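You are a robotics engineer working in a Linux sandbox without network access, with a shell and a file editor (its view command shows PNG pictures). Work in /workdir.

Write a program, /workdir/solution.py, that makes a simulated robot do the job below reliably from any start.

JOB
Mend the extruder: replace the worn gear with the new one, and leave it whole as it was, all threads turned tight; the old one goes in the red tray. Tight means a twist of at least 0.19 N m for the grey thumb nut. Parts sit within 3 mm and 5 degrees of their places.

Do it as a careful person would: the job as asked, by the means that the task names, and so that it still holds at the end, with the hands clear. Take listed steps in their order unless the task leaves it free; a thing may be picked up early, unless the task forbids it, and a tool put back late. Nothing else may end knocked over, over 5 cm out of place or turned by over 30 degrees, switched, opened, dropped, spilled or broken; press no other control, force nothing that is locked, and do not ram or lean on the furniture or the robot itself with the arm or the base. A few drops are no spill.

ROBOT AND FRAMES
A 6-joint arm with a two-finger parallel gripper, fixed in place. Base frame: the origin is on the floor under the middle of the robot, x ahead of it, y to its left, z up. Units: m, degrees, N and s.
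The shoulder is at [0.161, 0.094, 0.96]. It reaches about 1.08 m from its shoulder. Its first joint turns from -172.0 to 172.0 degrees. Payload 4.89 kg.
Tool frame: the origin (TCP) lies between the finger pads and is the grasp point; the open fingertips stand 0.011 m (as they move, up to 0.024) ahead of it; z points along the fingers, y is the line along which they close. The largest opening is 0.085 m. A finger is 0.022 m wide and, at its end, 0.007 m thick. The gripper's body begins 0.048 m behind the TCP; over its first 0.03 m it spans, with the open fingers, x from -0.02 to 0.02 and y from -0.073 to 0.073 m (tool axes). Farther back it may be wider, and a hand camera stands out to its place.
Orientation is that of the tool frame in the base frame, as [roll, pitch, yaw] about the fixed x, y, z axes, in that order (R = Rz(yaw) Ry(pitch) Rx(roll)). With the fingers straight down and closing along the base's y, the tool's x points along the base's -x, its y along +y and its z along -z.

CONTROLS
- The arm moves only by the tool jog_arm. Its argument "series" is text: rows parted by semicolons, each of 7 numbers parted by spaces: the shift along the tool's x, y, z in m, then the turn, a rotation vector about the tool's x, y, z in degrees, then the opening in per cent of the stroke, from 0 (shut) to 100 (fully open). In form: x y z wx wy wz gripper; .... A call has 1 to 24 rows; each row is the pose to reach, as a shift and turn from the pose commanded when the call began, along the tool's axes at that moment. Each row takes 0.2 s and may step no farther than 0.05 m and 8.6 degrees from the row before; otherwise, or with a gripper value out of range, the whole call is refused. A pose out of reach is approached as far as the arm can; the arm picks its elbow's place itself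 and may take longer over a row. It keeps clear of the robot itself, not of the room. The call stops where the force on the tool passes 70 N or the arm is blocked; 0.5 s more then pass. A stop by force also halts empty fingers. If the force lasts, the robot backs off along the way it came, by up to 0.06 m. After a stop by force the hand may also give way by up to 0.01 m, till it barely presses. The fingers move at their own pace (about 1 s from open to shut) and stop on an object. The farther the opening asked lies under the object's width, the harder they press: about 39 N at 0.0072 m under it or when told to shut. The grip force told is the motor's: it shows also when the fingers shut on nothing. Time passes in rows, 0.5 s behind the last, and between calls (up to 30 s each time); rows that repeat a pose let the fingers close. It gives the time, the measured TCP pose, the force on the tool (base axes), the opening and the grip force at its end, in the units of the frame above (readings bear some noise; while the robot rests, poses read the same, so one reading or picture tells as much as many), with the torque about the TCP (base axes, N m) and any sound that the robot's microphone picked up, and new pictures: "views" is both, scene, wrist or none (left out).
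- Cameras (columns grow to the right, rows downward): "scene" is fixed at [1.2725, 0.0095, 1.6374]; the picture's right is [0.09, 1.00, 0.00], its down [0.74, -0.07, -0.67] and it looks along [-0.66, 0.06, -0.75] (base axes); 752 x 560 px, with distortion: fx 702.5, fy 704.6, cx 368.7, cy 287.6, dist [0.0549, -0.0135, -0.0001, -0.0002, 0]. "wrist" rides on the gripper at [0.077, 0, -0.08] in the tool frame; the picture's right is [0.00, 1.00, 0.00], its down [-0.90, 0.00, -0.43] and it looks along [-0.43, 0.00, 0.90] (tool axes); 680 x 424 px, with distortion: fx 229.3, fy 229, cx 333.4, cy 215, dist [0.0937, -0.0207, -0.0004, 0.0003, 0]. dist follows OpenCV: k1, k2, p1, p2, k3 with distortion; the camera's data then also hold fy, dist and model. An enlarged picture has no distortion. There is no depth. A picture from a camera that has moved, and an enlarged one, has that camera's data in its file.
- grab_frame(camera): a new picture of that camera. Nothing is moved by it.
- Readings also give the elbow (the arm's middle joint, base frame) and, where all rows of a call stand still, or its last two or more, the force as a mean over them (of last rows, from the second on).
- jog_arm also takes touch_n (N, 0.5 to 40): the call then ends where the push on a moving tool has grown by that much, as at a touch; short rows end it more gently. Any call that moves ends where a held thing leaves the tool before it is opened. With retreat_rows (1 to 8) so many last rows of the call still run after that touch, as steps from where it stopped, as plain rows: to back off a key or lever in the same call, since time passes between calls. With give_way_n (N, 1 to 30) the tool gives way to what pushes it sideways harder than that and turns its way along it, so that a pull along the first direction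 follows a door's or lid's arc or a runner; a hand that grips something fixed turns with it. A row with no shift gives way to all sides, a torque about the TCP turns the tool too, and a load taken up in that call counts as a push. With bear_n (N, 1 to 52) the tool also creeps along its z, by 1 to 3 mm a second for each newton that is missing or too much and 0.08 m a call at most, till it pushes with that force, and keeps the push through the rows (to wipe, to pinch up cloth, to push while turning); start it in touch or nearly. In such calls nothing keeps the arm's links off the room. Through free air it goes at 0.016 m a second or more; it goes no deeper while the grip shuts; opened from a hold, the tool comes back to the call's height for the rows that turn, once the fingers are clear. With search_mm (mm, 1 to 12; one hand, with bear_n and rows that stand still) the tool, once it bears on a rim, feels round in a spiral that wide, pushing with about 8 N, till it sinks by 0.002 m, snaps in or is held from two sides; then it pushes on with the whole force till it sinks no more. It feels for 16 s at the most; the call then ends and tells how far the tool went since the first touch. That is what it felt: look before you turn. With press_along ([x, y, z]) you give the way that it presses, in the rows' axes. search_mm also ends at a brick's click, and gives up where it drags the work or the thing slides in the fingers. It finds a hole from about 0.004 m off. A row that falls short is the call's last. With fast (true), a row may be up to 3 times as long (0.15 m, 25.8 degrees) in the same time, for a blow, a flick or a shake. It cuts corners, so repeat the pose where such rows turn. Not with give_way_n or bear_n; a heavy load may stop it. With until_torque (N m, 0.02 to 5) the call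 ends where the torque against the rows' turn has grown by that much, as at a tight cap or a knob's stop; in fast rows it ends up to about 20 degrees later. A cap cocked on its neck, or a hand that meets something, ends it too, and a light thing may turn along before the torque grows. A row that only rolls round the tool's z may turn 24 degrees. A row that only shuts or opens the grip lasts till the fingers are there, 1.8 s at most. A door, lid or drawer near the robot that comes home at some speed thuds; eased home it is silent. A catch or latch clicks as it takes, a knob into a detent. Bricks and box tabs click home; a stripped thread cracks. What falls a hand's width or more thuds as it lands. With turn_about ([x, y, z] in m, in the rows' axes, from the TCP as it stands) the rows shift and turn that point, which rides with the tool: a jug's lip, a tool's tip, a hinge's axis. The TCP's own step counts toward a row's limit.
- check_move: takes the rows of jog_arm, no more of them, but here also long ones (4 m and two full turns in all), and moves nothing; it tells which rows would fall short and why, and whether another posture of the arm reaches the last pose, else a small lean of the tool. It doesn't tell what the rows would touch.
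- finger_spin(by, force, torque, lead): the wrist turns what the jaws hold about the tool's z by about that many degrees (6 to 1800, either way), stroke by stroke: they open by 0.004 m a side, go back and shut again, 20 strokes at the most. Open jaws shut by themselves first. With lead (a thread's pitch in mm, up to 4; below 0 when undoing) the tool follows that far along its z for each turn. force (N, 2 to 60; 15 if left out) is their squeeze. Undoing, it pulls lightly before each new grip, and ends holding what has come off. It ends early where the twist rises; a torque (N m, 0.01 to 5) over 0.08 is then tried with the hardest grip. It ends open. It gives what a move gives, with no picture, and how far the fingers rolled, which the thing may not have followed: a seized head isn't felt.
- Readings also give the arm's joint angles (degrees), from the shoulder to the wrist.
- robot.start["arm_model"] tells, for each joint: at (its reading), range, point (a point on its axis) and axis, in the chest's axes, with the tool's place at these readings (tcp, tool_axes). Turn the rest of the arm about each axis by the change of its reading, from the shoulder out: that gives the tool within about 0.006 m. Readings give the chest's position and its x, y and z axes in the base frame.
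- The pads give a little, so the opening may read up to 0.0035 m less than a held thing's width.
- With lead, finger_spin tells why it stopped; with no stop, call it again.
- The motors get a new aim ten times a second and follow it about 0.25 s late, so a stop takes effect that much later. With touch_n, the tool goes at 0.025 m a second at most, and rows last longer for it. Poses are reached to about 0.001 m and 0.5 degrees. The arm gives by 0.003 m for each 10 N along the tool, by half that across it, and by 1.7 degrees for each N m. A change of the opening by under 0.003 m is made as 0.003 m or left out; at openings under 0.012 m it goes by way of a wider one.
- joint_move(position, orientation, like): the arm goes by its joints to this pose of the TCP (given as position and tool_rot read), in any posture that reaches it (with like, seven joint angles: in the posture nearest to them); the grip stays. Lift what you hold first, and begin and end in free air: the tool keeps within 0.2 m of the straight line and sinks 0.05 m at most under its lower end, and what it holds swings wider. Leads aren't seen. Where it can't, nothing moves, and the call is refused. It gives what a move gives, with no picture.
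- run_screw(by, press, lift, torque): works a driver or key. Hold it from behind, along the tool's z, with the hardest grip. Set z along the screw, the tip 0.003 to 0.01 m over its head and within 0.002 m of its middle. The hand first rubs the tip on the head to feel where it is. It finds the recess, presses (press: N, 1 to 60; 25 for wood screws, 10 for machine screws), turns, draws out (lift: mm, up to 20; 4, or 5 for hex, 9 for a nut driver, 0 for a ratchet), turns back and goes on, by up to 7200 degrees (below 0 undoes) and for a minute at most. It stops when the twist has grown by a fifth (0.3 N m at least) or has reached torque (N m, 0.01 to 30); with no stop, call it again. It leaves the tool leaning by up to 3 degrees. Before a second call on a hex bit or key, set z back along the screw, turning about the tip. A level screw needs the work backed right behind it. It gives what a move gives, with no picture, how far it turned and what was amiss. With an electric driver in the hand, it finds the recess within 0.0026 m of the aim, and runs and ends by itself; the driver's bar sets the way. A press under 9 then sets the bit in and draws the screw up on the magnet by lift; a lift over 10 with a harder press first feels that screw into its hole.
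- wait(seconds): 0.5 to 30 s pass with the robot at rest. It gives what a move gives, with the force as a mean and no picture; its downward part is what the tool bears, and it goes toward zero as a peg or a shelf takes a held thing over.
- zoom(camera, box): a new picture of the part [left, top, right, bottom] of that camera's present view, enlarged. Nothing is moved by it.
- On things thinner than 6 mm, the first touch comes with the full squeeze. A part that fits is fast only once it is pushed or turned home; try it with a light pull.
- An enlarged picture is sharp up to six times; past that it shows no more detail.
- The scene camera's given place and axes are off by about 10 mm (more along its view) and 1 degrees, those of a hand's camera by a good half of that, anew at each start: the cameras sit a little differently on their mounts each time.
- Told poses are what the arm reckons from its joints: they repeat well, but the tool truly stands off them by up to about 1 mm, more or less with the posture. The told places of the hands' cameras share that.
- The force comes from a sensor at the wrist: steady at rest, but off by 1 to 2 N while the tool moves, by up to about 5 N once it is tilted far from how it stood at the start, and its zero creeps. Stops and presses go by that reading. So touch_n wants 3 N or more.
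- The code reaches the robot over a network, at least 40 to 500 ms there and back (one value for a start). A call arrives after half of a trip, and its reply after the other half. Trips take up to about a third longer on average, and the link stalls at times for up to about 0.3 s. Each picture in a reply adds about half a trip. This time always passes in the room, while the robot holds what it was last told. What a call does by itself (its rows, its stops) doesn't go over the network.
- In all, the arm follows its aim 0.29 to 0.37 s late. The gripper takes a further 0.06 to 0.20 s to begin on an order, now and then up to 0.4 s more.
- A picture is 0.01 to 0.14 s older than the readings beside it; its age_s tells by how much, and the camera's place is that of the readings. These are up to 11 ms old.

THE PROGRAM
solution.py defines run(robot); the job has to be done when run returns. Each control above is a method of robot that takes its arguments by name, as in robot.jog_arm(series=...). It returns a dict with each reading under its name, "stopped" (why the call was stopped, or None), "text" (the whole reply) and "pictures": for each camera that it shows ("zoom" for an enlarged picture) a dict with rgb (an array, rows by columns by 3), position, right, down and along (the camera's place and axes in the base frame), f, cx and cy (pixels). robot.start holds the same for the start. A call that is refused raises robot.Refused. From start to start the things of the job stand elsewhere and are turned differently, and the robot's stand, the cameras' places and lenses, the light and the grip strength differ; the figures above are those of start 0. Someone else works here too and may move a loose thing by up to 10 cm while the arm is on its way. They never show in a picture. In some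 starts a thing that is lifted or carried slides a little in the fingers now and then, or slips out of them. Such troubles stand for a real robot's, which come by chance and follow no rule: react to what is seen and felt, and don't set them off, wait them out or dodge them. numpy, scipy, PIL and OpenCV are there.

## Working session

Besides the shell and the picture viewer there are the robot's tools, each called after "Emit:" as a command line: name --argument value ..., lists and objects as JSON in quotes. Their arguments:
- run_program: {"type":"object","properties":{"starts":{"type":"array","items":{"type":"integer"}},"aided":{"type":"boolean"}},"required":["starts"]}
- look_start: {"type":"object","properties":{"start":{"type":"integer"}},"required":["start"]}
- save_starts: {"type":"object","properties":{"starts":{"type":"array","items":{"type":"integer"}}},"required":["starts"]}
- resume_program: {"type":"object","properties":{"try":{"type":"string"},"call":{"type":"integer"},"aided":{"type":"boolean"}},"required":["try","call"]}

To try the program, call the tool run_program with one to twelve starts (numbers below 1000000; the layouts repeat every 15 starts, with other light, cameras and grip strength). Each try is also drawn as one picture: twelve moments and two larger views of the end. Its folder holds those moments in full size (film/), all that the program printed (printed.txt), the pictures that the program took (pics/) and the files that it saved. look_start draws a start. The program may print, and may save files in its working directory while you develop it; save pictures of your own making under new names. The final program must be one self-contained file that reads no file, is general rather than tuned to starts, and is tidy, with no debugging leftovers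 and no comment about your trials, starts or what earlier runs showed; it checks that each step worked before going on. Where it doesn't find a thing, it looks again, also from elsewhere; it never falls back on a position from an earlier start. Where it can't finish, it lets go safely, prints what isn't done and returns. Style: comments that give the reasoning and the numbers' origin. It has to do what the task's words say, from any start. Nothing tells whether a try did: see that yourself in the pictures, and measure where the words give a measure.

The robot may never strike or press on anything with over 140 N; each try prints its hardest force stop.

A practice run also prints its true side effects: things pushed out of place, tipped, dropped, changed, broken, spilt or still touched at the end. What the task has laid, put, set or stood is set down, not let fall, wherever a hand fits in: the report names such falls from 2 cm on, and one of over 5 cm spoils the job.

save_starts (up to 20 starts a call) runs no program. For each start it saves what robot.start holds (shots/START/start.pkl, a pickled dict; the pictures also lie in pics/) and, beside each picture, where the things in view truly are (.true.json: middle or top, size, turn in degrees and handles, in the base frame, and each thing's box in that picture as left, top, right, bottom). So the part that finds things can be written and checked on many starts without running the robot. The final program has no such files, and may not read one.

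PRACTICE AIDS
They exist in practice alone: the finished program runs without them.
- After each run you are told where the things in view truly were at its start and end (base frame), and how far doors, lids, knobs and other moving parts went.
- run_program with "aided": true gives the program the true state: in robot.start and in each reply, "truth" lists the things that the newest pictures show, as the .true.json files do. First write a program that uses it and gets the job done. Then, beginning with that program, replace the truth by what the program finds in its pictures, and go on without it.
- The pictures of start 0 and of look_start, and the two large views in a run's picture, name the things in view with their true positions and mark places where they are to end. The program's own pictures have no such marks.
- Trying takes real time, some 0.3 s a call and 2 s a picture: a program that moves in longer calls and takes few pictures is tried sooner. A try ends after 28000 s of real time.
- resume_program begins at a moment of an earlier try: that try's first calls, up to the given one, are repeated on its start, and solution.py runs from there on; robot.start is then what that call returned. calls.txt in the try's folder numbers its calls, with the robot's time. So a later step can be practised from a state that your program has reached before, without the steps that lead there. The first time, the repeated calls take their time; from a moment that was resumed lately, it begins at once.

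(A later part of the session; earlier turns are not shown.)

```bash
cd /workdir && ls && wc -l dev/main.py && sed -n 1,420p dev/main.py
```

```text
__pycache__
dev
pics
runs
shots
solution.py
start0
1112 dev/main.py
"""Mend the extruder: swap its worn gear for the new one.

The thumb nuts, the bridge and the ball bearing come off and wait on the bench,
the worn gear goes into the red tray, and the stack is built up again round the
new gear. Every part is found with the wrist camera just before it is needed.

Lengths are in m and angles in degrees. A pose is [x, y, z, yaw] in the base
frame, with z at the underside of the thing. Sizes and colours of the parts are
measured ones; no place on the bench is taken for granted.
"""
import itertools
from dataclasses import dataclass
from typing import Callable

import cv2
import numpy as np
from scipy.ndimage import gaussian_filter1d
from scipy.optimize import least_squares
from scipy.spatial.transform import Rotation

UP = np.array([0.0, 0.0, 1.0])

BENCH_GUESS = 0.80   # usual bench height; it only aims the first looks, then the height is felt
TRAVEL = 0.16        # TCP over the bench: a held gear hangs 0.037 lower and clears the studs by 0.02
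STUD = 0.054         # each stud from the extruder's middle
SHAFT = 0.008        # the gear's shaft from that middle
PITCH = 0.001        # of the studs' thread, which holds a nut by six turns
TIGHT = 0.28         # N m: well over the 0.19 asked, well under the 0.5 that turns the loose extruder


class Mishap(Exception):
    """A step went wrong, but it can be tried again."""


class GiveUp(Exception):
    """The job cannot be finished."""


def spin(yaw):
    return Rotation.from_euler('z', yaw, degrees=True).as_matrix()


def wrap(angle, period=360.0):
    return (angle + period / 2) % period - period / 2


def world(pose, points):
    """Base-frame places of points given in the frame of a pose."""
    return pose[:3] + np.asarray(points, float) @ spin(pose[3]).T


def local(pose, points):
    """Places in the frame of a pose of points given in the base frame."""
    return (np.asarray(points, float) - pose[:3]) @ spin(pose[3])


def apart(a, b):
    """Level distance between two points or poses."""
    return np.hypot(a[0] - b[0], a[1] - b[1])


# --------------------------------------------------------------------- colours

class Tones:
    """Logarithmic colour, in which shade and exposure leave the two hue axes alone."""

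    def __init__(self, rgb):
        r, g, b = np.moveaxis(np.log(rgb + 8.0), -1, 0)   # the 8 keeps grain out of the dark tones
        self.light = (r + g + b) / 3
        self.warm = r - b              # bridge -0.8, grey 0, wood 0.5, deck 1.6; a cast adds 0.1
        self.lime = g - (r + b) / 2    # seal and tray -0.7, wood 0, new gear 0.5


def blue(t):
    return (t.warm < -0.3) & (t.lime < 0.15)


def green(t):
    return (t.lime > 0.2) & (t.warm < 0.3)


def red(t):
    return (t.lime < -0.22) & (t.warm > 0.4)


def orange(t):
    return (t.warm > 0.55) & (t.lime > 0.09)


def brass(t):
    return (t.warm > 0.4) & (t.lime > 0.03)


def grey(t):
    return (abs(t.warm) < 0.3) & (abs(t.lime) < 0.14)


def pale(t):
    """Grey, but lighter than the extruder's dark base plate (about 60 of 255)."""
    return grey(t) & (t.light > 4.45)


def other_than(colour):
    return lambda t: ~colour(t)


# ---------------------------------------------------------------------- shapes

def ring(inner, outer):
    return lambda u, v: (np.hypot(u, v) >= inner) & (np.hypot(u, v) < outer)


def bars(u0, u1, v0, v1):
    """A rectangle together with its mirror images in both axes."""
    return lambda u, v: (abs(u) >= u0) & (abs(u) < u1) & (abs(v) >= v0) & (abs(v) < v1)


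def circle(radius, height):
    """Outline (points and outward normals) of a circle on a top face."""
    angles = np.linspace(0, 2 * np.pi, 48, endpoint=False)
    normals = np.column_stack([np.cos(angles), np.sin(angles), 0 * angles])
    return lambda eye: (radius * normals + height * UP, normals)


def slab(half, low, high, corner=0.003):
    """Outline of a block; a side that faces the eye ends at its lower edge, the others at the top."""
    def outline(eye):
        points, normals = [], []
        for axis, sign in itertools.product((0, 1), (1, -1)):
            normal, along = sign * np.eye(3)[axis], np.eye(3)[1 - axis]
            middle = half[axis] * normal + (low if eye @ normal > half[axis] else high) * UP
            for s in np.linspace(-1, 1, 24) * (half[1 - axis] - corner):
                points.append(middle + s * along)
                normals.append(normal)
        return np.array(points), np.array(normals)
    return outline


def bridge_outline(eye):
    """The long sides, and that half of the nearer stud hole's rim which hides the hole's wall."""
    points, normals = slab((0.068, 0.014), 0.008, 0.008)(eye)
    sides = normals[:, 1] != 0
    hole = np.array([np.copysign(STUD, eye[0]), 0, 0])
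    rim, outwards = circle(0.0037, 0.008)(eye)
    near = outwards @ (eye - hole) > 0
    return np.r_[points[sides], hole + rim[near]], np.r_[normals[sides], -outwards[near]]


@dataclass
class Shape:
    """How a thing looks from above."""
    face: float         # height of the face that is looked at
    span: float         # radius that holds all the patches
    patches: list       # (region, colour) pairs for the coarse search
    outline: Callable   # edges for the fine fit,
    edge: Callable      # told by the tones just inside and just outside
    oblong: bool = False


# The fine fits use the nut's brass insert, the bearing's red seal and the gears' bore.
NUT = Shape(0.014, 0.013, [(ring(0.0033, 0.0045), brass), (ring(0.0055, 0.011), grey)],
            circle(0.00475, 0.014), lambda i, o: (i.warm > o.warm + 0.25) & (o.warm < 0.4))
BEARING = Shape(0.007, 0.012, [(ring(0.0066, 0.0085), red), (ring(0, 0.0055), other_than(red)),
                               (ring(0.0097, 0.011), other_than(red))],
                circle(0.009, 0.007), lambda i, o: i.lime < o.lime - 0.2)
NEW_GEAR, WORN_GEAR = (
    Shape(0.011, 0.04, [(ring(0.008, 0.024), colour), (ring(0.033, 0.04), other_than(colour))],
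          circle(0.0042, 0.022), lambda i, o: i.light < o.light - 0.12) for colour in (green, pale))
# Glare can turn the bridge's ends grey, and the nuts cover them.
BRIDGE = Shape(0.008, 0.085, [(bars(0, 0.038, 0.005, 0.012), blue),
                              (bars(0.04, 0.066, 0.005, 0.011), lambda t: blue(t) | grey(t)),
                              (bars(0, 0.066, 0.02, 0.026), other_than(blue)),
                              (bars(0.073, 0.08, 0, 0.014), other_than(blue))],
               bridge_outline, lambda i, o: blue(i) & (~blue(o) | (o.light < i.light - 0.4)), oblong=True)
# The extruder is measured by its orange deck, whose edges show at every stage of the job.
DECK = Shape(0.055, 0.085, [(bars(0.035, 0.063, 0.022, 0.032), orange),
                            (bars(0, 0.063, 0.038, 0.046), other_than(orange)),
                            (bars(0.07, 0.078, 0.018, 0.032), other_than(orange))],
             slab((0.0658, 0.0338), 0.049, 0.0543),
             lambda i, o: orange(i) & (o.lime < 0.6 * i.lime) & ~blue(o), oblong=True)
TRAY = Shape(0.02, 0.082, [(bars(0, 0.048, 0.036, 0.046), red), (bars(0.041, 0.051, 0, 0.043), red),
                           (bars(0, 0.05, 0.055, 0.063), other_than(red)),
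                           (bars(0.06, 0.068, 0, 0.045), other_than(red))],
             slab((0.055, 0.05), 0.02, 0.02, corner=0.012), lambda i, o: red(i) & ~red(o), oblong=True)


# ---------------------------------------------------------------------- seeing

def camera_axes(picture):
    return np.column_stack([picture['right'], picture['down'], picture['along']])


def project(lens, eye, axes, points):
    """Pixels of base-frame points, by OpenCV's lens model."""
    ray = (np.asarray(points, float) - eye) @ axes
    depth = np.maximum(ray[..., 2], 1e-3)
    x, y = ray[..., 0] / depth, ray[..., 1] / depth
    k1, k2, p1, p2, _ = lens.get('dist', (0, 0, 0, 0, 0))
    r2 = np.minimum(x * x + y * y, 4.0)   # beyond the picture's corners the polynomial would fold back
    gain = 1 + k1 * r2 + k2 * r2 * r2
    x, y = (x * gain + 2 * p1 * x * y + p2 * (r2 + 2 * x * x),
            y * gain + 2 * p2 * x * y + p1 * (r2 + 2 * y * y))
    return np.stack([lens['f'] * x + lens['cx'], lens.get('fy', lens['f']) * y + lens['cy']], -1)


class View:
    """A picture, and the place and axes of the camera that took it."""

    def __init__(self, picture, eye=None, axes=None):
        self.picture = picture
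        self.rgb = cv2.GaussianBlur(picture['rgb'].astype(np.float32), (0, 0), 0.6)
        self.eye = np.array(picture['position'], float) if eye is None else eye
        self.axes = camera_axes(picture) if axes is None else axes

    def sample(self, points):
        """Colours at a 2-D array of points; NaN outside the picture."""
        pixels = project(self.picture, self.eye, self.axes, points).astype(np.float32)
        return cv2.remap(self.rgb, pixels[..., 0], pixels[..., 1], cv2.INTER_LINEAR,
                         borderValue=(np.nan,) * 3)

    def plan(self, centre, half, cell):
        """The level square round centre as a grid of points and their colours."""
        steps = np.arange(-half, half, cell)
        u, v = np.meshgrid(steps, steps, indexing='ij')
        points = centre + np.stack([u, v, 0 * u], -1)
        return points, self.sample(points)

    def slide(self, point, height):
        """The place at another height that shows in the same pixel as the point."""
        return self.eye + (point - self.eye) * (height - self.eye[2]) / (point[2] - self.eye[2])

    def search(self, shape, near, radius, avoid=()):
        """Best match of the shape within radius of near, but not at the poses to avoid.

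        Gives its pose and a score: about 1 in full view, under 0.25 where nothing is like it.
        """
        cell = shape.span / 32
        centre = near[:3] + shape.face * UP
        points, rgb = self.plan(centre, radius + shape.span, cell)
        tones = Tones(rgb)
        masks = [colour(tones).astype(np.float32) for _, colour in shape.patches]
        allowed = np.linalg.norm(points - centre, axis=-1) <= radius
        for pose in avoid:
            allowed &= np.linalg.norm(points - self.slide(pose[:3] + shape.face * UP, centre[2]), axis=-1) > 0.015
        x, y = np.meshgrid(*[np.arange(-32, 33) * cell] * 2, indexing='ij')
        best, best_score = None, -1.0
        for yaw in np.arange(-90, 90, 5) if shape.oblong else [0]:
            u, v, _ = np.moveaxis(np.stack([x, y, 0 * x], -1) @ spin(yaw), -1, 0)
            kernels = [region(u, v).astype(np.float32) for region, _ in shape.patches]
            shares = [cv2.filter2D(m, -1, k / k.sum()) for m, k in zip(masks, kernels)]
            # Every patch has to fit; the blur picks the middle of a flat top.
            score = np.prod(shares, axis=0) * allowed
            peak = np.unravel_index(cv2.GaussianBlur(score, (0, 0), 1.5).argmax(), score.shape)
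            if score[peak] > best_score:
                best, best_score = np.r_[points[peak][:2], near[2], yaw], float(score[peak])
        return best, best_score

    def edges(self, shape, points, normals, reach, pixel):
        """How far along each normal the shape's edge lies; NaN where it doesn't show."""
        steps = np.arange(-reach - 3 * pixel, reach + 3 * pixel, pixel / 2)
        rgb = self.sample(points[:, None] + steps[:, None] * normals[:, None])
        slope = np.linalg.norm(gaussian_filter1d(rgb, 2.0, axis=1, order=1), axis=2)
        # The steepest place that has the right tones 2.5 pixels to either side, refined by a parabola.
        before, here, after = slope[:, 4:-6], slope[:, 5:-5], slope[:, 6:-4]
        fits = shape.edge(Tones(rgb[:, :-10]), Tones(rgb[:, 10:])) & (here >= before) & (here > after)
        pick = np.arange(len(points)), np.where(fits, here, 0).argmax(axis=1)
        before, here, after = before[pick], here[pick], after[pick]
        vertex = (before - after) / (2 * (before + after - 2 * here) - 1e-9)
        return np.where(fits[pick], steps[pick[1] + 5] + vertex * pixel / 2, np.nan)

    def trace(self, shape, pose, reach):
        """Fit the shape's outline to the edges within reach of a pose. None if too little of it shows."""
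        pose = np.array(pose, float)
        pixel = np.linalg.norm(self.eye - pose[:3] - shape.face * UP) / self.picture['f']
        for reach in (reach, reach / 2, 0.001):
            points, normals = shape.outline(local(pose, self.eye))
            lever = np.cross(points, normals)[:, 2] / 0.05
            normals = normals @ spin(pose[3]).T
            gaps = self.edges(shape, world(pose, points), normals, reach, pixel)
            seen = np.isfinite(gaps)
            # Unknowns: shift, turn (as an arc at 0.05 m) and the swelling that blur gives to all edges.
            model, gaps = np.column_stack([normals[:, :2], lever, np.ones(len(lever))])[seen], gaps[seen]
            damping = np.diag([0.01, 0.01, 0.01, 4.0])
            weights = np.ones(len(gaps))
            for scale in np.geomspace(reach, max(0.6 * pixel, 0.0003), 12):   # stray edges fade out
                step = np.linalg.solve(model.T * weights @ model + damping, model.T * weights @ gaps)
                weights = 1 / (1 + ((gaps - model @ step) / scale) ** 2) ** 2
            pose += [step[0], step[1], 0, np.degrees(step[2] / 0.05)]
        # Each unknown of the pose has to rest on several well-fitting edge points.
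        good = model[weights > 0.2, :3 if shape.oblong else 2]
        self.quality = (len(good), round(float(np.linalg.eigvalsh(good.T @ good)[0]), 1), round(float(step[3]) * 1000, 2))
        return pose if len(good) >= 24 and np.linalg.eigvalsh(good.T @ good)[0] > 3 else None

    def find(self, shape, near, radius, avoid=()):
        """Search, then fit. None if the thing isn't there."""
        pose, score = self.search(shape, near, radius, avoid)
        return self.trace(shape, pose, shape.span / 10 + 0.001) if score > 0.4 else None

    def facing(self, bridge):
        """The bridge's pose with its yaw pointing to the side of the off-centre shaft hole."""
        spots = [[u, v, BRIDGE.face] for u in (-0.002, 0, 0.002) for v in (-0.002, 0, 0.002)]
        rgb = self.sample(np.array([world(bridge, np.add(spots, [u, 0, 0])) for u in (SHAFT, -SHAFT, 0)]))
        ahead, behind = np.linalg.norm(rgb[:2] - rgb[2].mean(axis=0), axis=2).mean(axis=1)
        return np.r_[bridge[:3], wrap(bridge[3] + (180 if behind > ahead else 0))]


class Clutter:
    """A map of how far each point of the bench lies from anything that is not bare wood."""
    CELL = 0.002

    def __init__(self, view, centre, half, spared=None):
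        """spared tells the points that belong to the part about to be taken."""
        self.points, rgb = view.plan(centre, half, self.CELL)
        tones = Tones(cv2.GaussianBlur(rgb, (0, 0), 0.7))
        near = np.linalg.norm(self.points - centre, axis=-1) < 0.2
        woody = near & (abs(tones.warm - 0.55) < 0.3) & (abs(tones.lime) < 0.1)
        bare = np.zeros_like(woody) if spared is None else spared(self.points)
        if woody.any():
            # The grain stays within these limits; the floor is as brown, but 0.7 darker.
            light, warm, lime = (abs(t - np.median(t[woody])) for t in (tones.light, tones.warm, tones.lime))
            bare |= (light < 0.42) & (warm < 0.22) & (lime < 0.08)
        self.gaps = cv2.distanceTransform(bare.astype(np.uint8), cv2.DIST_L2, 5) * self.CELL

    def gap(self, points):
        """The least distance of these points from clutter."""
        index = np.round((points - self.points[0, 0])[:, :2] / self.CELL).astype(int)
        return self.gaps[tuple(index.clip(0, len(self.gaps) - 1).T)].min()


class WristCamera:
    """Takes the pictures, and knows how the camera really sits on the hand."""

    def __init__(self, robot, arm):
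        self.robot, self.arm = robot, arm
        self.lens = robot.start['pictures']['wrist']
        axes = camera_axes(self.lens)
        self.mount_axes = arm.rotation.T @ axes
        self.mount = (np.array(self.lens['position']) - arm.point) @ axes
        self.error = np.zeros(6)   # shift and turn (rad) of the true mount, in the camera's axes

    def placed(self, tcp, axes, error):
        """True place and axes of the camera, from the told TCP and camera axes."""
        return tcp + axes @ (self.mount + error[:3]), axes @ Rotation.from_rotvec(error[3:]).as_matrix()

    def view(self, picture):
        return View(picture, *self.placed(self.arm.point, camera_axes(picture), self.error))

    def whole(self):
        return self.view(self.robot.grab_frame(camera='wrist')['pictures']['wrist'])

    def zoom(self, pose, rise, half_u, half_v=None):
        """An enlarged picture of a level rectangle that lies by rise over a pose."""
        corners = [[u * half_u, v * (half_v or half_u), rise] for u in (-1, 1) for v in (-1, 1)]
        eye, axes = self.placed(self.arm.point, self.arm.rotation @ self.mount_axes, self.error)
        pixels = project(self.lens, eye, axes, world(pose, corners))
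        size = np.array(self.lens['rgb'].shape[1::-1])
        low, high = np.clip(pixels.min(axis=0), 0, size), np.clip(pixels.max(axis=0), 0, size)
        half = size / 2 * np.clip(((high - low) / size).max(), 1 / 6, 1)   # sharp up to six times
        middle = np.clip((low + high) / 2, half, size - half)
        box = [int(v) for v in np.r_[middle - half, middle + half]]
        return self.view(self.robot.zoom(camera='wrist', box=box)['pictures']['zoom'])


# ---------------------------------------------------------------------- moving

def tool_axes(yaw, lean):
    """Fingers down; at yaw 0 they close along y, and lean tips them towards +x."""
    return Rotation.from_euler('yz', [180 - lean, yaw], degrees=True).as_matrix()


def fingertip(width):
    """How far the tips stand ahead of the TCP: they swing on 57.5 mm links, from 11 to 24 mm."""
    return np.sqrt(0.0575 ** 2 - (width / 2 - 0.0055) ** 2) - 0.033


class Arm:
    """Moves in the base frame. Rows count from the commanded pose, so that is kept track of."""

    def __init__(self, robot):
        self.robot = robot
        self.foot = np.add(robot.start['chest position'], robot.start['arm_model']['point'][0])
        self.opening = 0.085   # asked for with the next move
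        self.read(robot.start)
        self.anchor()

    def read(self, reply):
        self.point = np.array(reply['position'], float)
        self.rotation = Rotation.from_euler('xyz', reply['tool_rot'], degrees=True).as_matrix()
        self.width = reply['gripper_width']
        self.twist = reply['torque'][2]
        self.joints = reply['joint angles']
        self.stopped = reply['stopped']

    def anchor(self):
        """Take the measured pose for the commanded one."""
        self.aim, self.aim_axes, self.yaw = self.point.copy(), self.rotation.copy(), self.measured_yaw()
        self.lean = np.degrees(np.arcsin(self.rotation[:, 2] @ spin(self.yaw)[:, 0]))

    def measured_yaw(self):
        """Yaw counted through the wrist's whole range: about first joint minus last joint."""
        rough = self.joints[0] - self.joints[6]
        return rough + wrap(np.degrees(np.arctan2(-self.rotation[0, 1], self.rotation[1, 1])) - rough)

    def heading(self, point):
        """The yaw that points from the arm's foot to a point; the wrist is then in mid range."""
        return np.degrees(np.arctan2(point[1] - self.foot[1], point[0] - self.foot[0]))

    def overreach(self, point):
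        """How far a point lies beyond the reach of the upright tool.

        From arm_model: upper arm and forearm span 0.817 (0.805 is used), the wrist adds 0.1
        outwards and 0.134 sideways, and its axis lies 0.242 over the TCP.
        """
        outwards = 0.1 + np.sqrt(0.805 ** 2 - (point[2] + 0.242 - self.foot[2]) ** 2)
        return apart(point, self.foot) - np.hypot(outwards, 0.134)

    def lean_for(self, point, yaw):
        """The lean that brings a far point into reach, by drawing the wrist back."""
        share = max(np.cos(np.radians(yaw - self.heading(point))), 0.5)
        return np.degrees(np.arcsin(np.clip(self.overreach(point) / (0.242 * share), 0, 0.6)))
```

```bash
cd /workdir && sed -n 420,900p dev/main.py
```

```text
        return np.degrees(np.arcsin(np.clip(self.overreach(point) / (0.242 * share), 0, 0.6)))

    def jog(self, rows, **until):
        percent = np.clip(self.opening / 0.085 * 100, 0, 100)
        series = '; '.join(' '.join(f'{v:.6f}' for v in (*row, percent)) for row in rows)
        self.read(self.robot.jog_arm(series=series, **until))
        if self.stopped and 'left the tool' in self.stopped:
            self.anchor()
            raise Mishap('it slipped out of the fingers')

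    def grip(self, opening):
        self.opening = opening
        self.jog([np.zeros(6)] * 2)

    def line(self, point, yaw, lean, step, **until):
        """Go straight to a pose. Tells whether the arm got there without a stop."""
        goal = np.r_[point, yaw, lean]
        while True:
            start = np.r_[self.aim, self.yaw, self.lean]
            way = goal - start
            count = int(np.ceil(max(np.linalg.norm(way[:3]) / step, np.hypot(*way[3:]) / 7, 1)))
            poses = [start + way * (i + 1) / count for i in range(min(count, 24))]
            self.jog([np.r_[(p[:3] - self.aim) @ self.aim_axes,
                            Rotation.from_matrix(self.aim_axes.T @ tool_axes(*p[3:])).as_rotvec(degrees=True)]
                      for p in poses], **until)
            reached = poses[-1]
            if self.stopped:   # the commanded pose then lies on the line, as far as the tool got
                share = (self.point - start[:3]) @ way[:3] / max(way[:3] @ way[:3], 1e-12)
                reached = start + way * np.clip(share, 0, 1)
            self.aim, self.yaw, self.lean = reached[:3], reached[3], reached[4]
            self.aim_axes = tool_axes(self.yaw, self.lean)
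            if self.stopped and not self.on_aim():
                self.anchor()
            if self.stopped or count <= 24:
                return not self.stopped

    def on_aim(self):
        """Poses are reached to about 1 mm and 0.5 degrees; twice that means that the count is off."""
        turn = Rotation.from_matrix(self.aim_axes.T @ self.rotation).magnitude()
        return np.linalg.norm(self.point - self.aim) < 0.002 and np.degrees(turn) < 1.0

    def move(self, point, yaw, lean):
        """Move through free air."""
        for _ in range(3):
            if not self.line(point, yaw, lean, 0.04):
                raise Mishap(f'the arm met something ({self.stopped})')
            if self.on_aim():
                return
            self.anchor()
        raise Mishap('the place is out of reach')

    def settle(self, point, yaw, lean):
        """Come to rest at a point. A move lands some 0.3 mm off at random, so a bad one is made again."""
        self.move(point, yaw, lean)
        for _ in range(2):
            if apart(self.point, point) < 0.00055:
                return
            self.move(point + 0.004 * UP, yaw, lean)
            self.move(point, yaw, lean)

    def feel(self, height, force, step=0.002):
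        """Go straight up or down to a height. Tells whether something was met on the way."""
        return not self.line(np.r_[self.aim[:2], height], self.yaw, self.lean, step, touch_n=force)

    def roll_room(self, sense):
        """The turn left to the wrist, anticlockwise (sense 1) or clockwise (-1), to 10 short of its stop."""
        return self.joints[6] + 165 * sense

    def roll(self, angle, lead=0.0, step=23.5, **until):
        """Turn the upright tool anticlockwise, rising by lead each turn. Gives the angle made."""
        count = int(np.clip(np.ceil(abs(angle) / step), 1, 24))
        angle = np.clip(angle, -count * step, count * step)
        self.jog([np.array([0, 0, -lead / 360, 0, 0, -1]) * angle * (i + 1) / count for i in range(count)],
                 **until)
        if self.stopped:   # the commanded pose is then the measured one
            before = self.yaw
            self.anchor()
            return self.yaw - before
        self.yaw += angle
        self.aim = self.aim + lead * angle / 360 * UP
        self.aim_axes = self.aim_axes @ spin(-angle)
        if 'bear_n' in until:   # the tool has found its own height
            self.aim[2] = self.point[2]
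        return angle


# --------------------------------------------------------------------- the job

@dataclass(eq=False)
class Part:
    name: str
    shape: Shape
    radius: float    # half of its breadth
    width: float     # where the jaws take it; a gear is taken by its hub
    tips: float      # height of the fingertips over its underside while it is held
    top: float       # its own height
    along: float     # its seat: place along the extruder,
    seat: float      # height over the bench,
    pin: float       # and height of the tip of the pin that it goes over
    seated: bool = True       # whether it is on that pin
    pose: np.ndarray = None   # where it was last seen

    @property
    def opening(self):
        return self.width + 0.012

    @property
    def hold(self):
        """Height of the TCP over its underside while it is held."""
        return self.tips + fingertip(self.width)

    def covers(self, points):
        """Which of these points the part hides from above, with 5 mm for shadow and a slanting view."""
        u, v, _ = np.moveaxis(local(self.pose, points), -1, 0)
        return np.hypot(0 if self.shape.oblong else u, v) < self.radius + 0.005


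# Corners of the fingers, their links, the gripper's body and the camera, in the tool frame.
HAND = np.array([[x, side * y, z] for side in (-1, 1) for x, y, z in [
    (-0.011, 0.03, 0.022), (0.011, 0.03, 0.022), (-0.02, 0.05, -0.015), (0.02, 0.05, -0.015),
    (-0.02, 0.073, -0.048), (0.02, 0.073, -0.048), (-0.04, 0.03, -0.07), (0.06, 0.03, -0.06),
    (0.06, 0, -0.06), (0.1, 0.03, -0.06), (0.1, 0, -0.06)]])


class Job:
    def __init__(self, robot):
        self.robot = robot
        self.arm = Arm(robot)
        self.camera = WristCamera(robot, self.arm)
        self.bench = BENCH_GUESS
        self.extruder = None   # its pose; the yaw points from its middle to the shaft
        self.tray = None
        self.held = None       # the part in the hand,
        self.grasp = None      # its place in the tool frame and its yaw from the tool's,
        self.level = 0.0       # and the tool's lean at which it hangs level
        self.blocked = []      # grips on the part in work that have met something
        self.nuts = [Part(f'{name} thumb nut', NUT, 0.013, 0.026, 0.002, 0.014, along, 0.095, 0.103)
                     for name, along in (('first', STUD), ('second', -STUD))]
        self.bridge = Part('bridge', BRIDGE, 0.014, 0.028, 0.001, 0.008, 0, 0.087, 0.103)
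        self.bearing = Part('ball bearing', BEARING, 0.011, 0.022, 0.001, 0.007, SHAFT, 0.080, 0.093)
        self.worn = Part('worn gear', WORN_GEAR, 0.0285, 0.022, 0.013, 0.022, SHAFT, 0.058, 0.093)
        self.new = Part('new gear', NEW_GEAR, 0.0285, 0.022, 0.013, 0.022, SHAFT, 0.058, 0.093, seated=False)
        self.steps = ([(self.park, part) for part in (*self.nuts, self.bridge, self.bearing)]
                      + [(self.discard, self.worn)]
                      + [(self.fit, part) for part in (self.new, self.bearing, self.bridge, *self.nuts[::-1])])

    # ---- getting about

    def rise(self):
        arm = self.arm
        point = np.r_[arm.aim[:2], self.bench + TRAVEL]
        if arm.aim[2] < point[2] - 0.003:
            arm.move(point, arm.yaw, max(arm.lean, arm.lean_for(point, arm.yaw)))

    def hover(self, place, yaw=None, height=TRAVEL, lean=0.0):
        """Go over a place at a height that clears the extruder, leaning more if the reach needs it."""
        self.rise()
        point = np.r_[place[:2], self.bench + height]
        yaw = self.arm.heading(point) if yaw is None else yaw
        self.arm.move(point, yaw, max(lean, self.arm.lean_for(point, yaw)))

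    def look_at(self, place, turn=0, height=0.19):
        """Stand upright over a place, or as near as the arm reaches, turned away from its heading."""
        outwards = place[:2] - self.arm.foot[:2]
        beyond = max(self.arm.overreach(np.r_[place[:2], self.bench + height]), 0)
        self.hover(place[:2] - beyond * outwards / np.linalg.norm(outwards), self.arm.heading(place) + turn, height)

    def work_yaw(self):
        """Jaws closing along the extruder, camera on the robot's side of it."""
        return wrap(self.extruder[3] + 90, 180)

    def seat_of(self, part):
        return np.r_[world(self.extruder, [part.along, 0, part.seat]), self.extruder[3]]

    def room(self, point, yaw):
        """Gap between the hand in this pose and the box that holds the extruder's deck and stack."""
        corners = local(self.extruder, point + HAND @ tool_axes(yaw, self.arm.lean_for(point, yaw)).T)
        return (abs(corners) - [0.068, 0.034, 0.11]).max(axis=1).min()

    def best_grip(self, part, pose, clutter=None):
        """The tool's yaw, and the place along the part, that leave most room round the hand."""
        heading = self.arm.heading(pose)
        if part.shape.oblong:
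            turns = [wrap(pose[3] + flip - heading) for flip in (0, 180)]
            grips = [(heading + turn, along) for turn in turns if abs(turn) < 150 for along in (0, 0.024, -0.024)]
        else:   # a leaning tool only gains reach if it points outwards
            span = 30 if self.arm.overreach(pose[:3] + TRAVEL * UP) > 0 else 105
            grips = [(heading + turn, 0) for turn in range(-span, span + 1, 15)]
        fingers = [[u, side * (part.opening / 2 + v), 0]
                   for u in (-0.009, 0, 0.009) for v in (0.002, 0.009) for side in (-1, 1)]

        def merit(grip):
            """Room counts up to about 0.01; of equal grips, the central one with least turning wins."""
            yaw, along = grip
            place = world(pose, [along, 0, part.hold])
            gap = clutter.gap(world(np.r_[place, yaw], fingers)) if clutter else 0
            tried = sum(apart(place, other) < 0.005 and abs(wrap(yaw - other[3], 180)) < 25 for other in self.blocked)
            return (3 * min(self.room(place, yaw), 0.012) + min(gap, 0.01) - 0.05 * tried
                    - 1e-5 * abs(yaw - self.arm.yaw) - 0.1 * abs(along))
        return max(grips, key=merit)

    # ---- finding things

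    def sightings(self, shape, near, avoid=()):
        """Rough poses of a thing, likeliest first, from looks farther and farther afield."""
        yield near
        avoid = list(avoid)
        small = shape.span < 0.02   # then it shows well only in an enlarged picture
        level = np.r_[near[:2], near[2] if self.extruder is None else self.bench, 0]
        for shift in ((0, 0), None, (0, -0.17), (0, 0.17), (-0.15, 0), (0.15, 0)):
            if shift is None:
                centre, radius = level, 0.25 if small else 0.5
                view = View(self.robot.grab_frame(camera='scene')['pictures']['scene'])
            else:
                centre, radius = level + [*shift, 0, 0], 0.12 if small else 0.4
                self.look_at(centre, height=0.24)
                view = self.camera.zoom(centre, shape.face, radius) if small else self.camera.whole()
            for _ in range(2):
                pose, score = view.search(shape, centre, radius, avoid)
                if score < 0.25:
                    break
                yield pose
                avoid.append(pose)

    def locate(self, name, shape, near, avoid=()):
        """Find a loose thing and measure it from above. Gives its pose and the view."""
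        for guess in self.sightings(shape, near, avoid):
            for turn in (0, 60):   # what hides or dazzles from one side need not from another
                self.look_at(guess, turn)
                view = self.camera.zoom(guess, shape.face, 0.07 + shape.span / 2)
                pose = view.find(shape, guess, 0.05, avoid)
                if pose is not None:
                    return (view.facing(pose) if shape is BRIDGE else pose), view
        raise GiveUp(f'the {name} is nowhere to be seen')

    def twins(self, part):
        """Where the other nut is, so that it isn't taken for this one."""
        return [self.seat_of(nut) if nut.seated else nut.pose
                for nut in self.nuts if part in self.nuts and nut is not part]

    def hunt(self, part):
        """Find out where a part has got to: onto its pin, onto something else, or onto the bench."""
        shape, views = part.shape, []
        best, part.pose = 0.2, np.r_[part.pose[:2], self.bench, 0]
        for turn in (-50, 50):
            self.look_at(part.pose, turn)
            views.append(self.camera.zoom(part.pose, 0.05, 0.06 + shape.span))
        near = part.pose
        for level in np.arange(0, 0.11, 0.012):   # the two views agree only near the right height
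            one, score = views[0].search(shape, near + [0, 0, level, 0], 0.07, self.twins(part))
            other, second = views[1].search(shape, one, 0.007)
            if score * second > best:
                faces = [pose[:3] + shape.face * UP for pose in (one, other)]
                heights = faces[0][2] + np.arange(-0.02, 0.02, 0.0005)
                height = min(heights, key=lambda z: apart(*(v.slide(f, z) for v, f in zip(views, faces))))
                best = score * second
                part.pose = np.r_[views[0].slide(faces[0], height) - shape.face * UP, one[3]]
        if part.pose[2] < self.bench + 0.003:
            part.pose[2] = self.bench
        seat = self.seat_of(part)
        part.seated = apart(part.pose, seat) < 0.005 and part.pose[2] > seat[2] - 0.01

    def close_look(self, part, pose, radius):
        """Measure a part that should be within radius of a pose. None if it isn't."""
        if part.shape.oblong:
            view = self.camera.zoom(pose, part.top, 0.072 + radius, 0.018 + radius)
            return view.trace(part.shape, pose, radius)
        view = self.camera.zoom(pose, part.top, 0.012 + radius)
        if part.shape in (NUT, BEARING):
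            return view.find(part.shape, pose, radius)
        return view.trace(part.shape, pose, 0.004)   # a gear overfills this view, but its bore shows

    def sight_extruder(self):
        """Measure the extruder anew from where the hand is: it stands loose and shifts under work."""
        pose = self.camera.zoom(self.extruder, DECK.face, 0.078, 0.046).trace(DECK, self.extruder, 0.004)
        if pose is None:
            pose, _ = self.locate('extruder', DECK, self.extruder)
        self.extruder = np.r_[pose[:3], self.extruder[3] + wrap(pose[3] - self.extruder[3], 180)]

    def free_spot(self, part):
        """A pose on bare bench near the extruder, with room for part and fingers; its yaw is the tool's."""
        front = np.r_[self.extruder[:3], self.work_yaw()]
        wish = world(front, [-0.1, 0.09 if part.shape.oblong else -0.06, 0])
        spine = [[u, 0, 0] for u in (np.linspace(-0.055, 0.055, 9) if part.shape.oblong else [0])]
        for side in (0, -0.15, 0.15):
            self.look_at(world(front, [-0.04, side, 0]), height=0.22)
            clutter = Clutter(self.camera.whole(), front[:3], 0.4)
            spots = [np.r_[point, front[3] - 90] for point in clutter.points[::3, ::3][clutter.gaps[::3, ::3] > 0.03]]
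            gaps = [clutter.gap(world(spot, spine)) for spot in spots]
            # Open fingers reach 0.03 from the middle. Up to 0.046, more room is worth ten times the way.
            costs = [apart(spot, wish) - 10 * min(gap, 0.046) for spot, gap in zip(spots, gaps)]
            for i in np.argsort(costs):
                spot = spots[i]
                if gaps[i] > 0.03 and self.arm.overreach(spot[:3] + TRAVEL * UP) < -0.01:
                    spot[3] = self.best_grip(part, spot, clutter)[0]
                    if self.room(spot[:3] + part.hold * UP, spot[3]) > 0.008:
                        return spot
        raise GiveUp('there is no free room on the bench')

    # ---- the first look

    def survey(self):
        """Find the extruder by its blue bridge, calibrate on it, and note where gear and tray seem to be."""
        scene = View(self.robot.start['pictures']['scene'])
        ahead = np.r_[self.arm.foot[:2] + [0.75, 0], self.bench + self.bridge.seat, 0]   # within easy reach
        near, score = scene.search(BRIDGE, ahead, 0.5)
        for guess in self.sightings(BRIDGE, near if score > 0.25 else ahead):
            self.look_at(guess, height=0.22)
            pose, score = self.camera.zoom(guess, 0, 0.11).search(BRIDGE, guess, 0.08)
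            if score > 0.4 and self.calibrate(np.r_[pose[:2], self.bench, pose[3]]):
                break
            self.extruder, self.bench, self.camera.error = None, BENCH_GUESS, np.zeros(6)
        else:
            raise GiveUp('the extruder is nowhere to be seen')
        self.hover(self.extruder, self.work_yaw())
        bridge = self.seat_of(self.bridge)
        self.extruder[3] = self.camera.zoom(bridge, 0, 0.03).facing(bridge)[3]
        views = scene, self.camera.whole()
        self.new.pose, self.tray = (max((view.search(shape, self.extruder, 0.5) for view in views),
                                        key=lambda match: match[1])[0] for shape in (NEW_GEAR, TRAY))

    def calibrate(self, extruder):
        """Solve for the camera's mount and the extruder's pose from looks at both nuts.

        The told mount is some 6 mm off, and a bore finds its pin only from about 0.7 mm. Turning
        the hand parts the mount's shift from the nuts' place; rising parts it from the mount's tilt.
        """
        self.extruder, rays, arm = extruder, [], self.arm
        for turn, out, side, height in ((0, 0.02, 0, 0.21), (0, 0.03, 0.05, 0.15), (0, 0, -0.054, 0.135),
                                        (75, 0.02, 0.02, 0.16), (145, 0, 0.03, 0.21), (145, 0.03, -0.04, 0.14),
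                                        (-80, 0.03, 0, 0.17), (-150, 0.02, 0, 0.15), (-150, 0.03, 0, 0.28)):
            place = world(np.r_[self.extruder[:3], arm.heading(self.extruder) + turn], [out, side, 0])
            self.look_at(place, turn, max(height, TRAVEL))
            if height < TRAVEL:
                arm.move(np.r_[arm.aim[:2], self.bench + height], arm.yaw, 0)
            view = self.camera.zoom(self.extruder, self.nuts[0].seat + NUT.face, 0.082, 0.028)
            for nut in self.nuts:
                pose = view.find(NUT, self.seat_of(nut), 0.02)
                if pose is not None:
                    ray = (pose[:3] + NUT.face * UP - view.eye) @ view.axes
                    rays.append((arm.point, camera_axes(view.picture), nut, ray))
            if not rays:
                return False
            scatter = self.adjust(rays)
        if len(rays) < 10 or scatter > 0.0006:
            return False
        # No picture tells the camera's height over the fingertips: feel the bridge's top with them.
        arm.opening = 0
        spot = world(self.extruder, [0.025, 0, self.nuts[0].seat + fingertip(0)])
        self.hover(spot, self.work_yaw() + 90)
        arm.move(spot + 0.02 * UP, arm.yaw, 0)
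        if not arm.feel(spot[2] - 0.02, 3, step=0.0015):
            return False
        self.adjust(rays, felt=arm.point[2] - fingertip(0) - self.nuts[0].seat)
        return True

    def adjust(self, rays, felt=None):
        """Least squares over all rays, in units of their 0.25 mm scatter. Gives the rms miss."""
        def misses(x):
            result = []
            for tcp, told_axes, nut, ray in rays:
                eye, axes = self.camera.placed(tcp, told_axes, x[:6])
                top, ray = world(x[6:], [nut.along, 0, nut.seat + NUT.face]), axes @ ray
                result += list((eye + ray * (top[2] - eye[2]) / ray[2] - top)[:2] / 0.00025)
            return result

        def residuals(x):   # the mount's priors are its stated errors
            priors = np.r_[x[:3] / 0.006, x[3:6] / np.radians(0.7), (x[9] - self.extruder[3]) / 10]
            height = (x[8] - BENCH_GUESS) / 0.02 if felt is None else (x[8] - felt) / 0.0001
            return np.r_[misses(x), priors, height]

        x = least_squares(residuals, np.r_[self.camera.error, self.extruder], x_scale='jac').x
        self.camera.error, self.extruder, self.bench = x[:6], x[6:], x[8]
        return 0.00025 * np.sqrt(np.mean(np.square(misses(x))))

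    # ---- taking hold

    def note_grasp(self, pose):
        arm = self.arm
        self.grasp = np.r_[(pose[:3] - arm.point) @ arm.rotation, wrap(pose[3] - arm.measured_yaw())]

    def held_pose(self):
        arm = self.arm
        return np.r_[arm.point + arm.rotation @ self.grasp[:3], arm.measured_yaw() + self.grasp[3]]

    def tcp_for(self, pose, yaw):
        """Where the TCP has to be for the held part to stand at a pose."""
        return pose[:3] - tool_axes(yaw, self.level) @ self.grasp[:3]

    def has_hold(self):
        return self.arm.width > self.held.width - 0.006   # the pads give by up to 0.0035

    def check_hold(self):
        if not self.has_hold():
            raise Mishap('it slipped out of the fingers')

    def close_on(self, part, yaw, lean=0.0, along=0.0):
        """From just over the part, feel down round it and shut the jaws."""
        arm = self.arm
        # A leaning finger's corner hangs lower than its middle.
        point = world(part.pose, [along, 0, part.hold + 0.011 * np.sin(np.radians(lean))])
        arm.settle(point + (part.top - part.tips + 0.004) * UP, yaw, lean)
        if arm.feel(point[2], 4, step=0.004) and arm.point[2] > point[2] + 0.002:
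            self.blocked.append(np.r_[point, yaw])
            raise Mishap('the fingers met something')
        arm.grip(0)
        if abs(arm.width - part.width + 0.001) > 0.0025:
            raise Mishap('the jaws did not close on it')
        self.level = lean

    def take(self, part):
        """Have the part in the hand, clear of the extruder."""
        arm = self.arm
        if self.held is part:
            return
        arm.opening = part.opening
        (self.take_off if part.seated else self.pick_up)(part)
        if part.pose[2] > self.bench + 0.005:   # on the extruder it may bind, so it is lifted by feel
            clear = arm.point[2] + self.bench + part.pin + 0.005 - self.held_pose()[2]
            if all(arm.feel(clear, 8, step=0.003) for _ in range(2)):
                self.let_go()
                raise Mishap('it binds')
        part.seated = False
        self.rise()

    def take_off(self, part):
        """Grip a part that sits on its pin."""
        self.hover(self.seat_of(part), self.work_yaw())
        self.sight_extruder()
        seat = self.seat_of(part)
        if part.pose is None or part.pose[2] < seat[2] + 0.004:
            part.pose = seat
        part.pose = np.r_[seat[:2], part.pose[2], seat[3]]   # one that fell back may have stuck higher up
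        yaw = self.work_yaw() - 90 * part.shape.oblong
        self.hover(seat, yaw)
        if part.shape is NUT:   # the wrist has to turn about the thread's own axis
            self.arm.move(np.r_[seat[:2], self.bench + 0.14], yaw, 0)
            seen = self.close_look(part, part.pose, 0.006)
            if seen is None:
                raise Mishap('it is not on its stud')
            part.pose = seen
        self.close_on(part, yaw)
        self.held = part
        self.note_grasp(part.pose)
        self.grasp[1] = 0   # once free, it hangs midway between the jaws
        if part.shape is NUT:
            self.unscrew(part)

    def pick_up(self, part):
        """Grip a part that lies loose."""
        arm = self.arm
        part.pose, view = self.locate(part.name, part.shape, part.pose, self.twins(part))
        clutter = Clutter(view, part.pose[:3] + part.top / 2 * UP, 0.08, part.covers)
        yaw, along = self.best_grip(part, part.pose, clutter)
        over = world(part.pose, [along, 0, part.hold + part.top - part.tips + 0.015])
        lean = arm.lean_for(over, yaw)
        self.hover(over, yaw, lean=lean)
        if not arm.line(over, yaw, lean, 0.02, touch_n=6):
            self.blocked.append(np.r_[over, yaw])
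            raise Mishap('the hand met something')
        seen = self.close_look(part, part.pose, 0.008)
        if seen is None:
            raise Mishap('it is not where it was')
        part.pose = seen
        self.close_on(part, yaw + part.shape.oblong * wrap(seen[3] - yaw, 180), lean, along)
        seen = self.close_look(part, seen, 0.004)   # it still stands, so its height is known
        if seen is None:
            raise Mishap('it is not square between the jaws')
        self.held = part
        self.note_grasp(seen)

    # ---- threads

    def regrip(self, nut, sense):
        """Open, swing the wrist back to the start of a stroke in the given sense, and shut again."""
        arm = self.arm
        arm.grip(nut.opening)
        arm.roll(arm.roll_room(-sense))
        arm.grip(0)
        self.check_hold()
```

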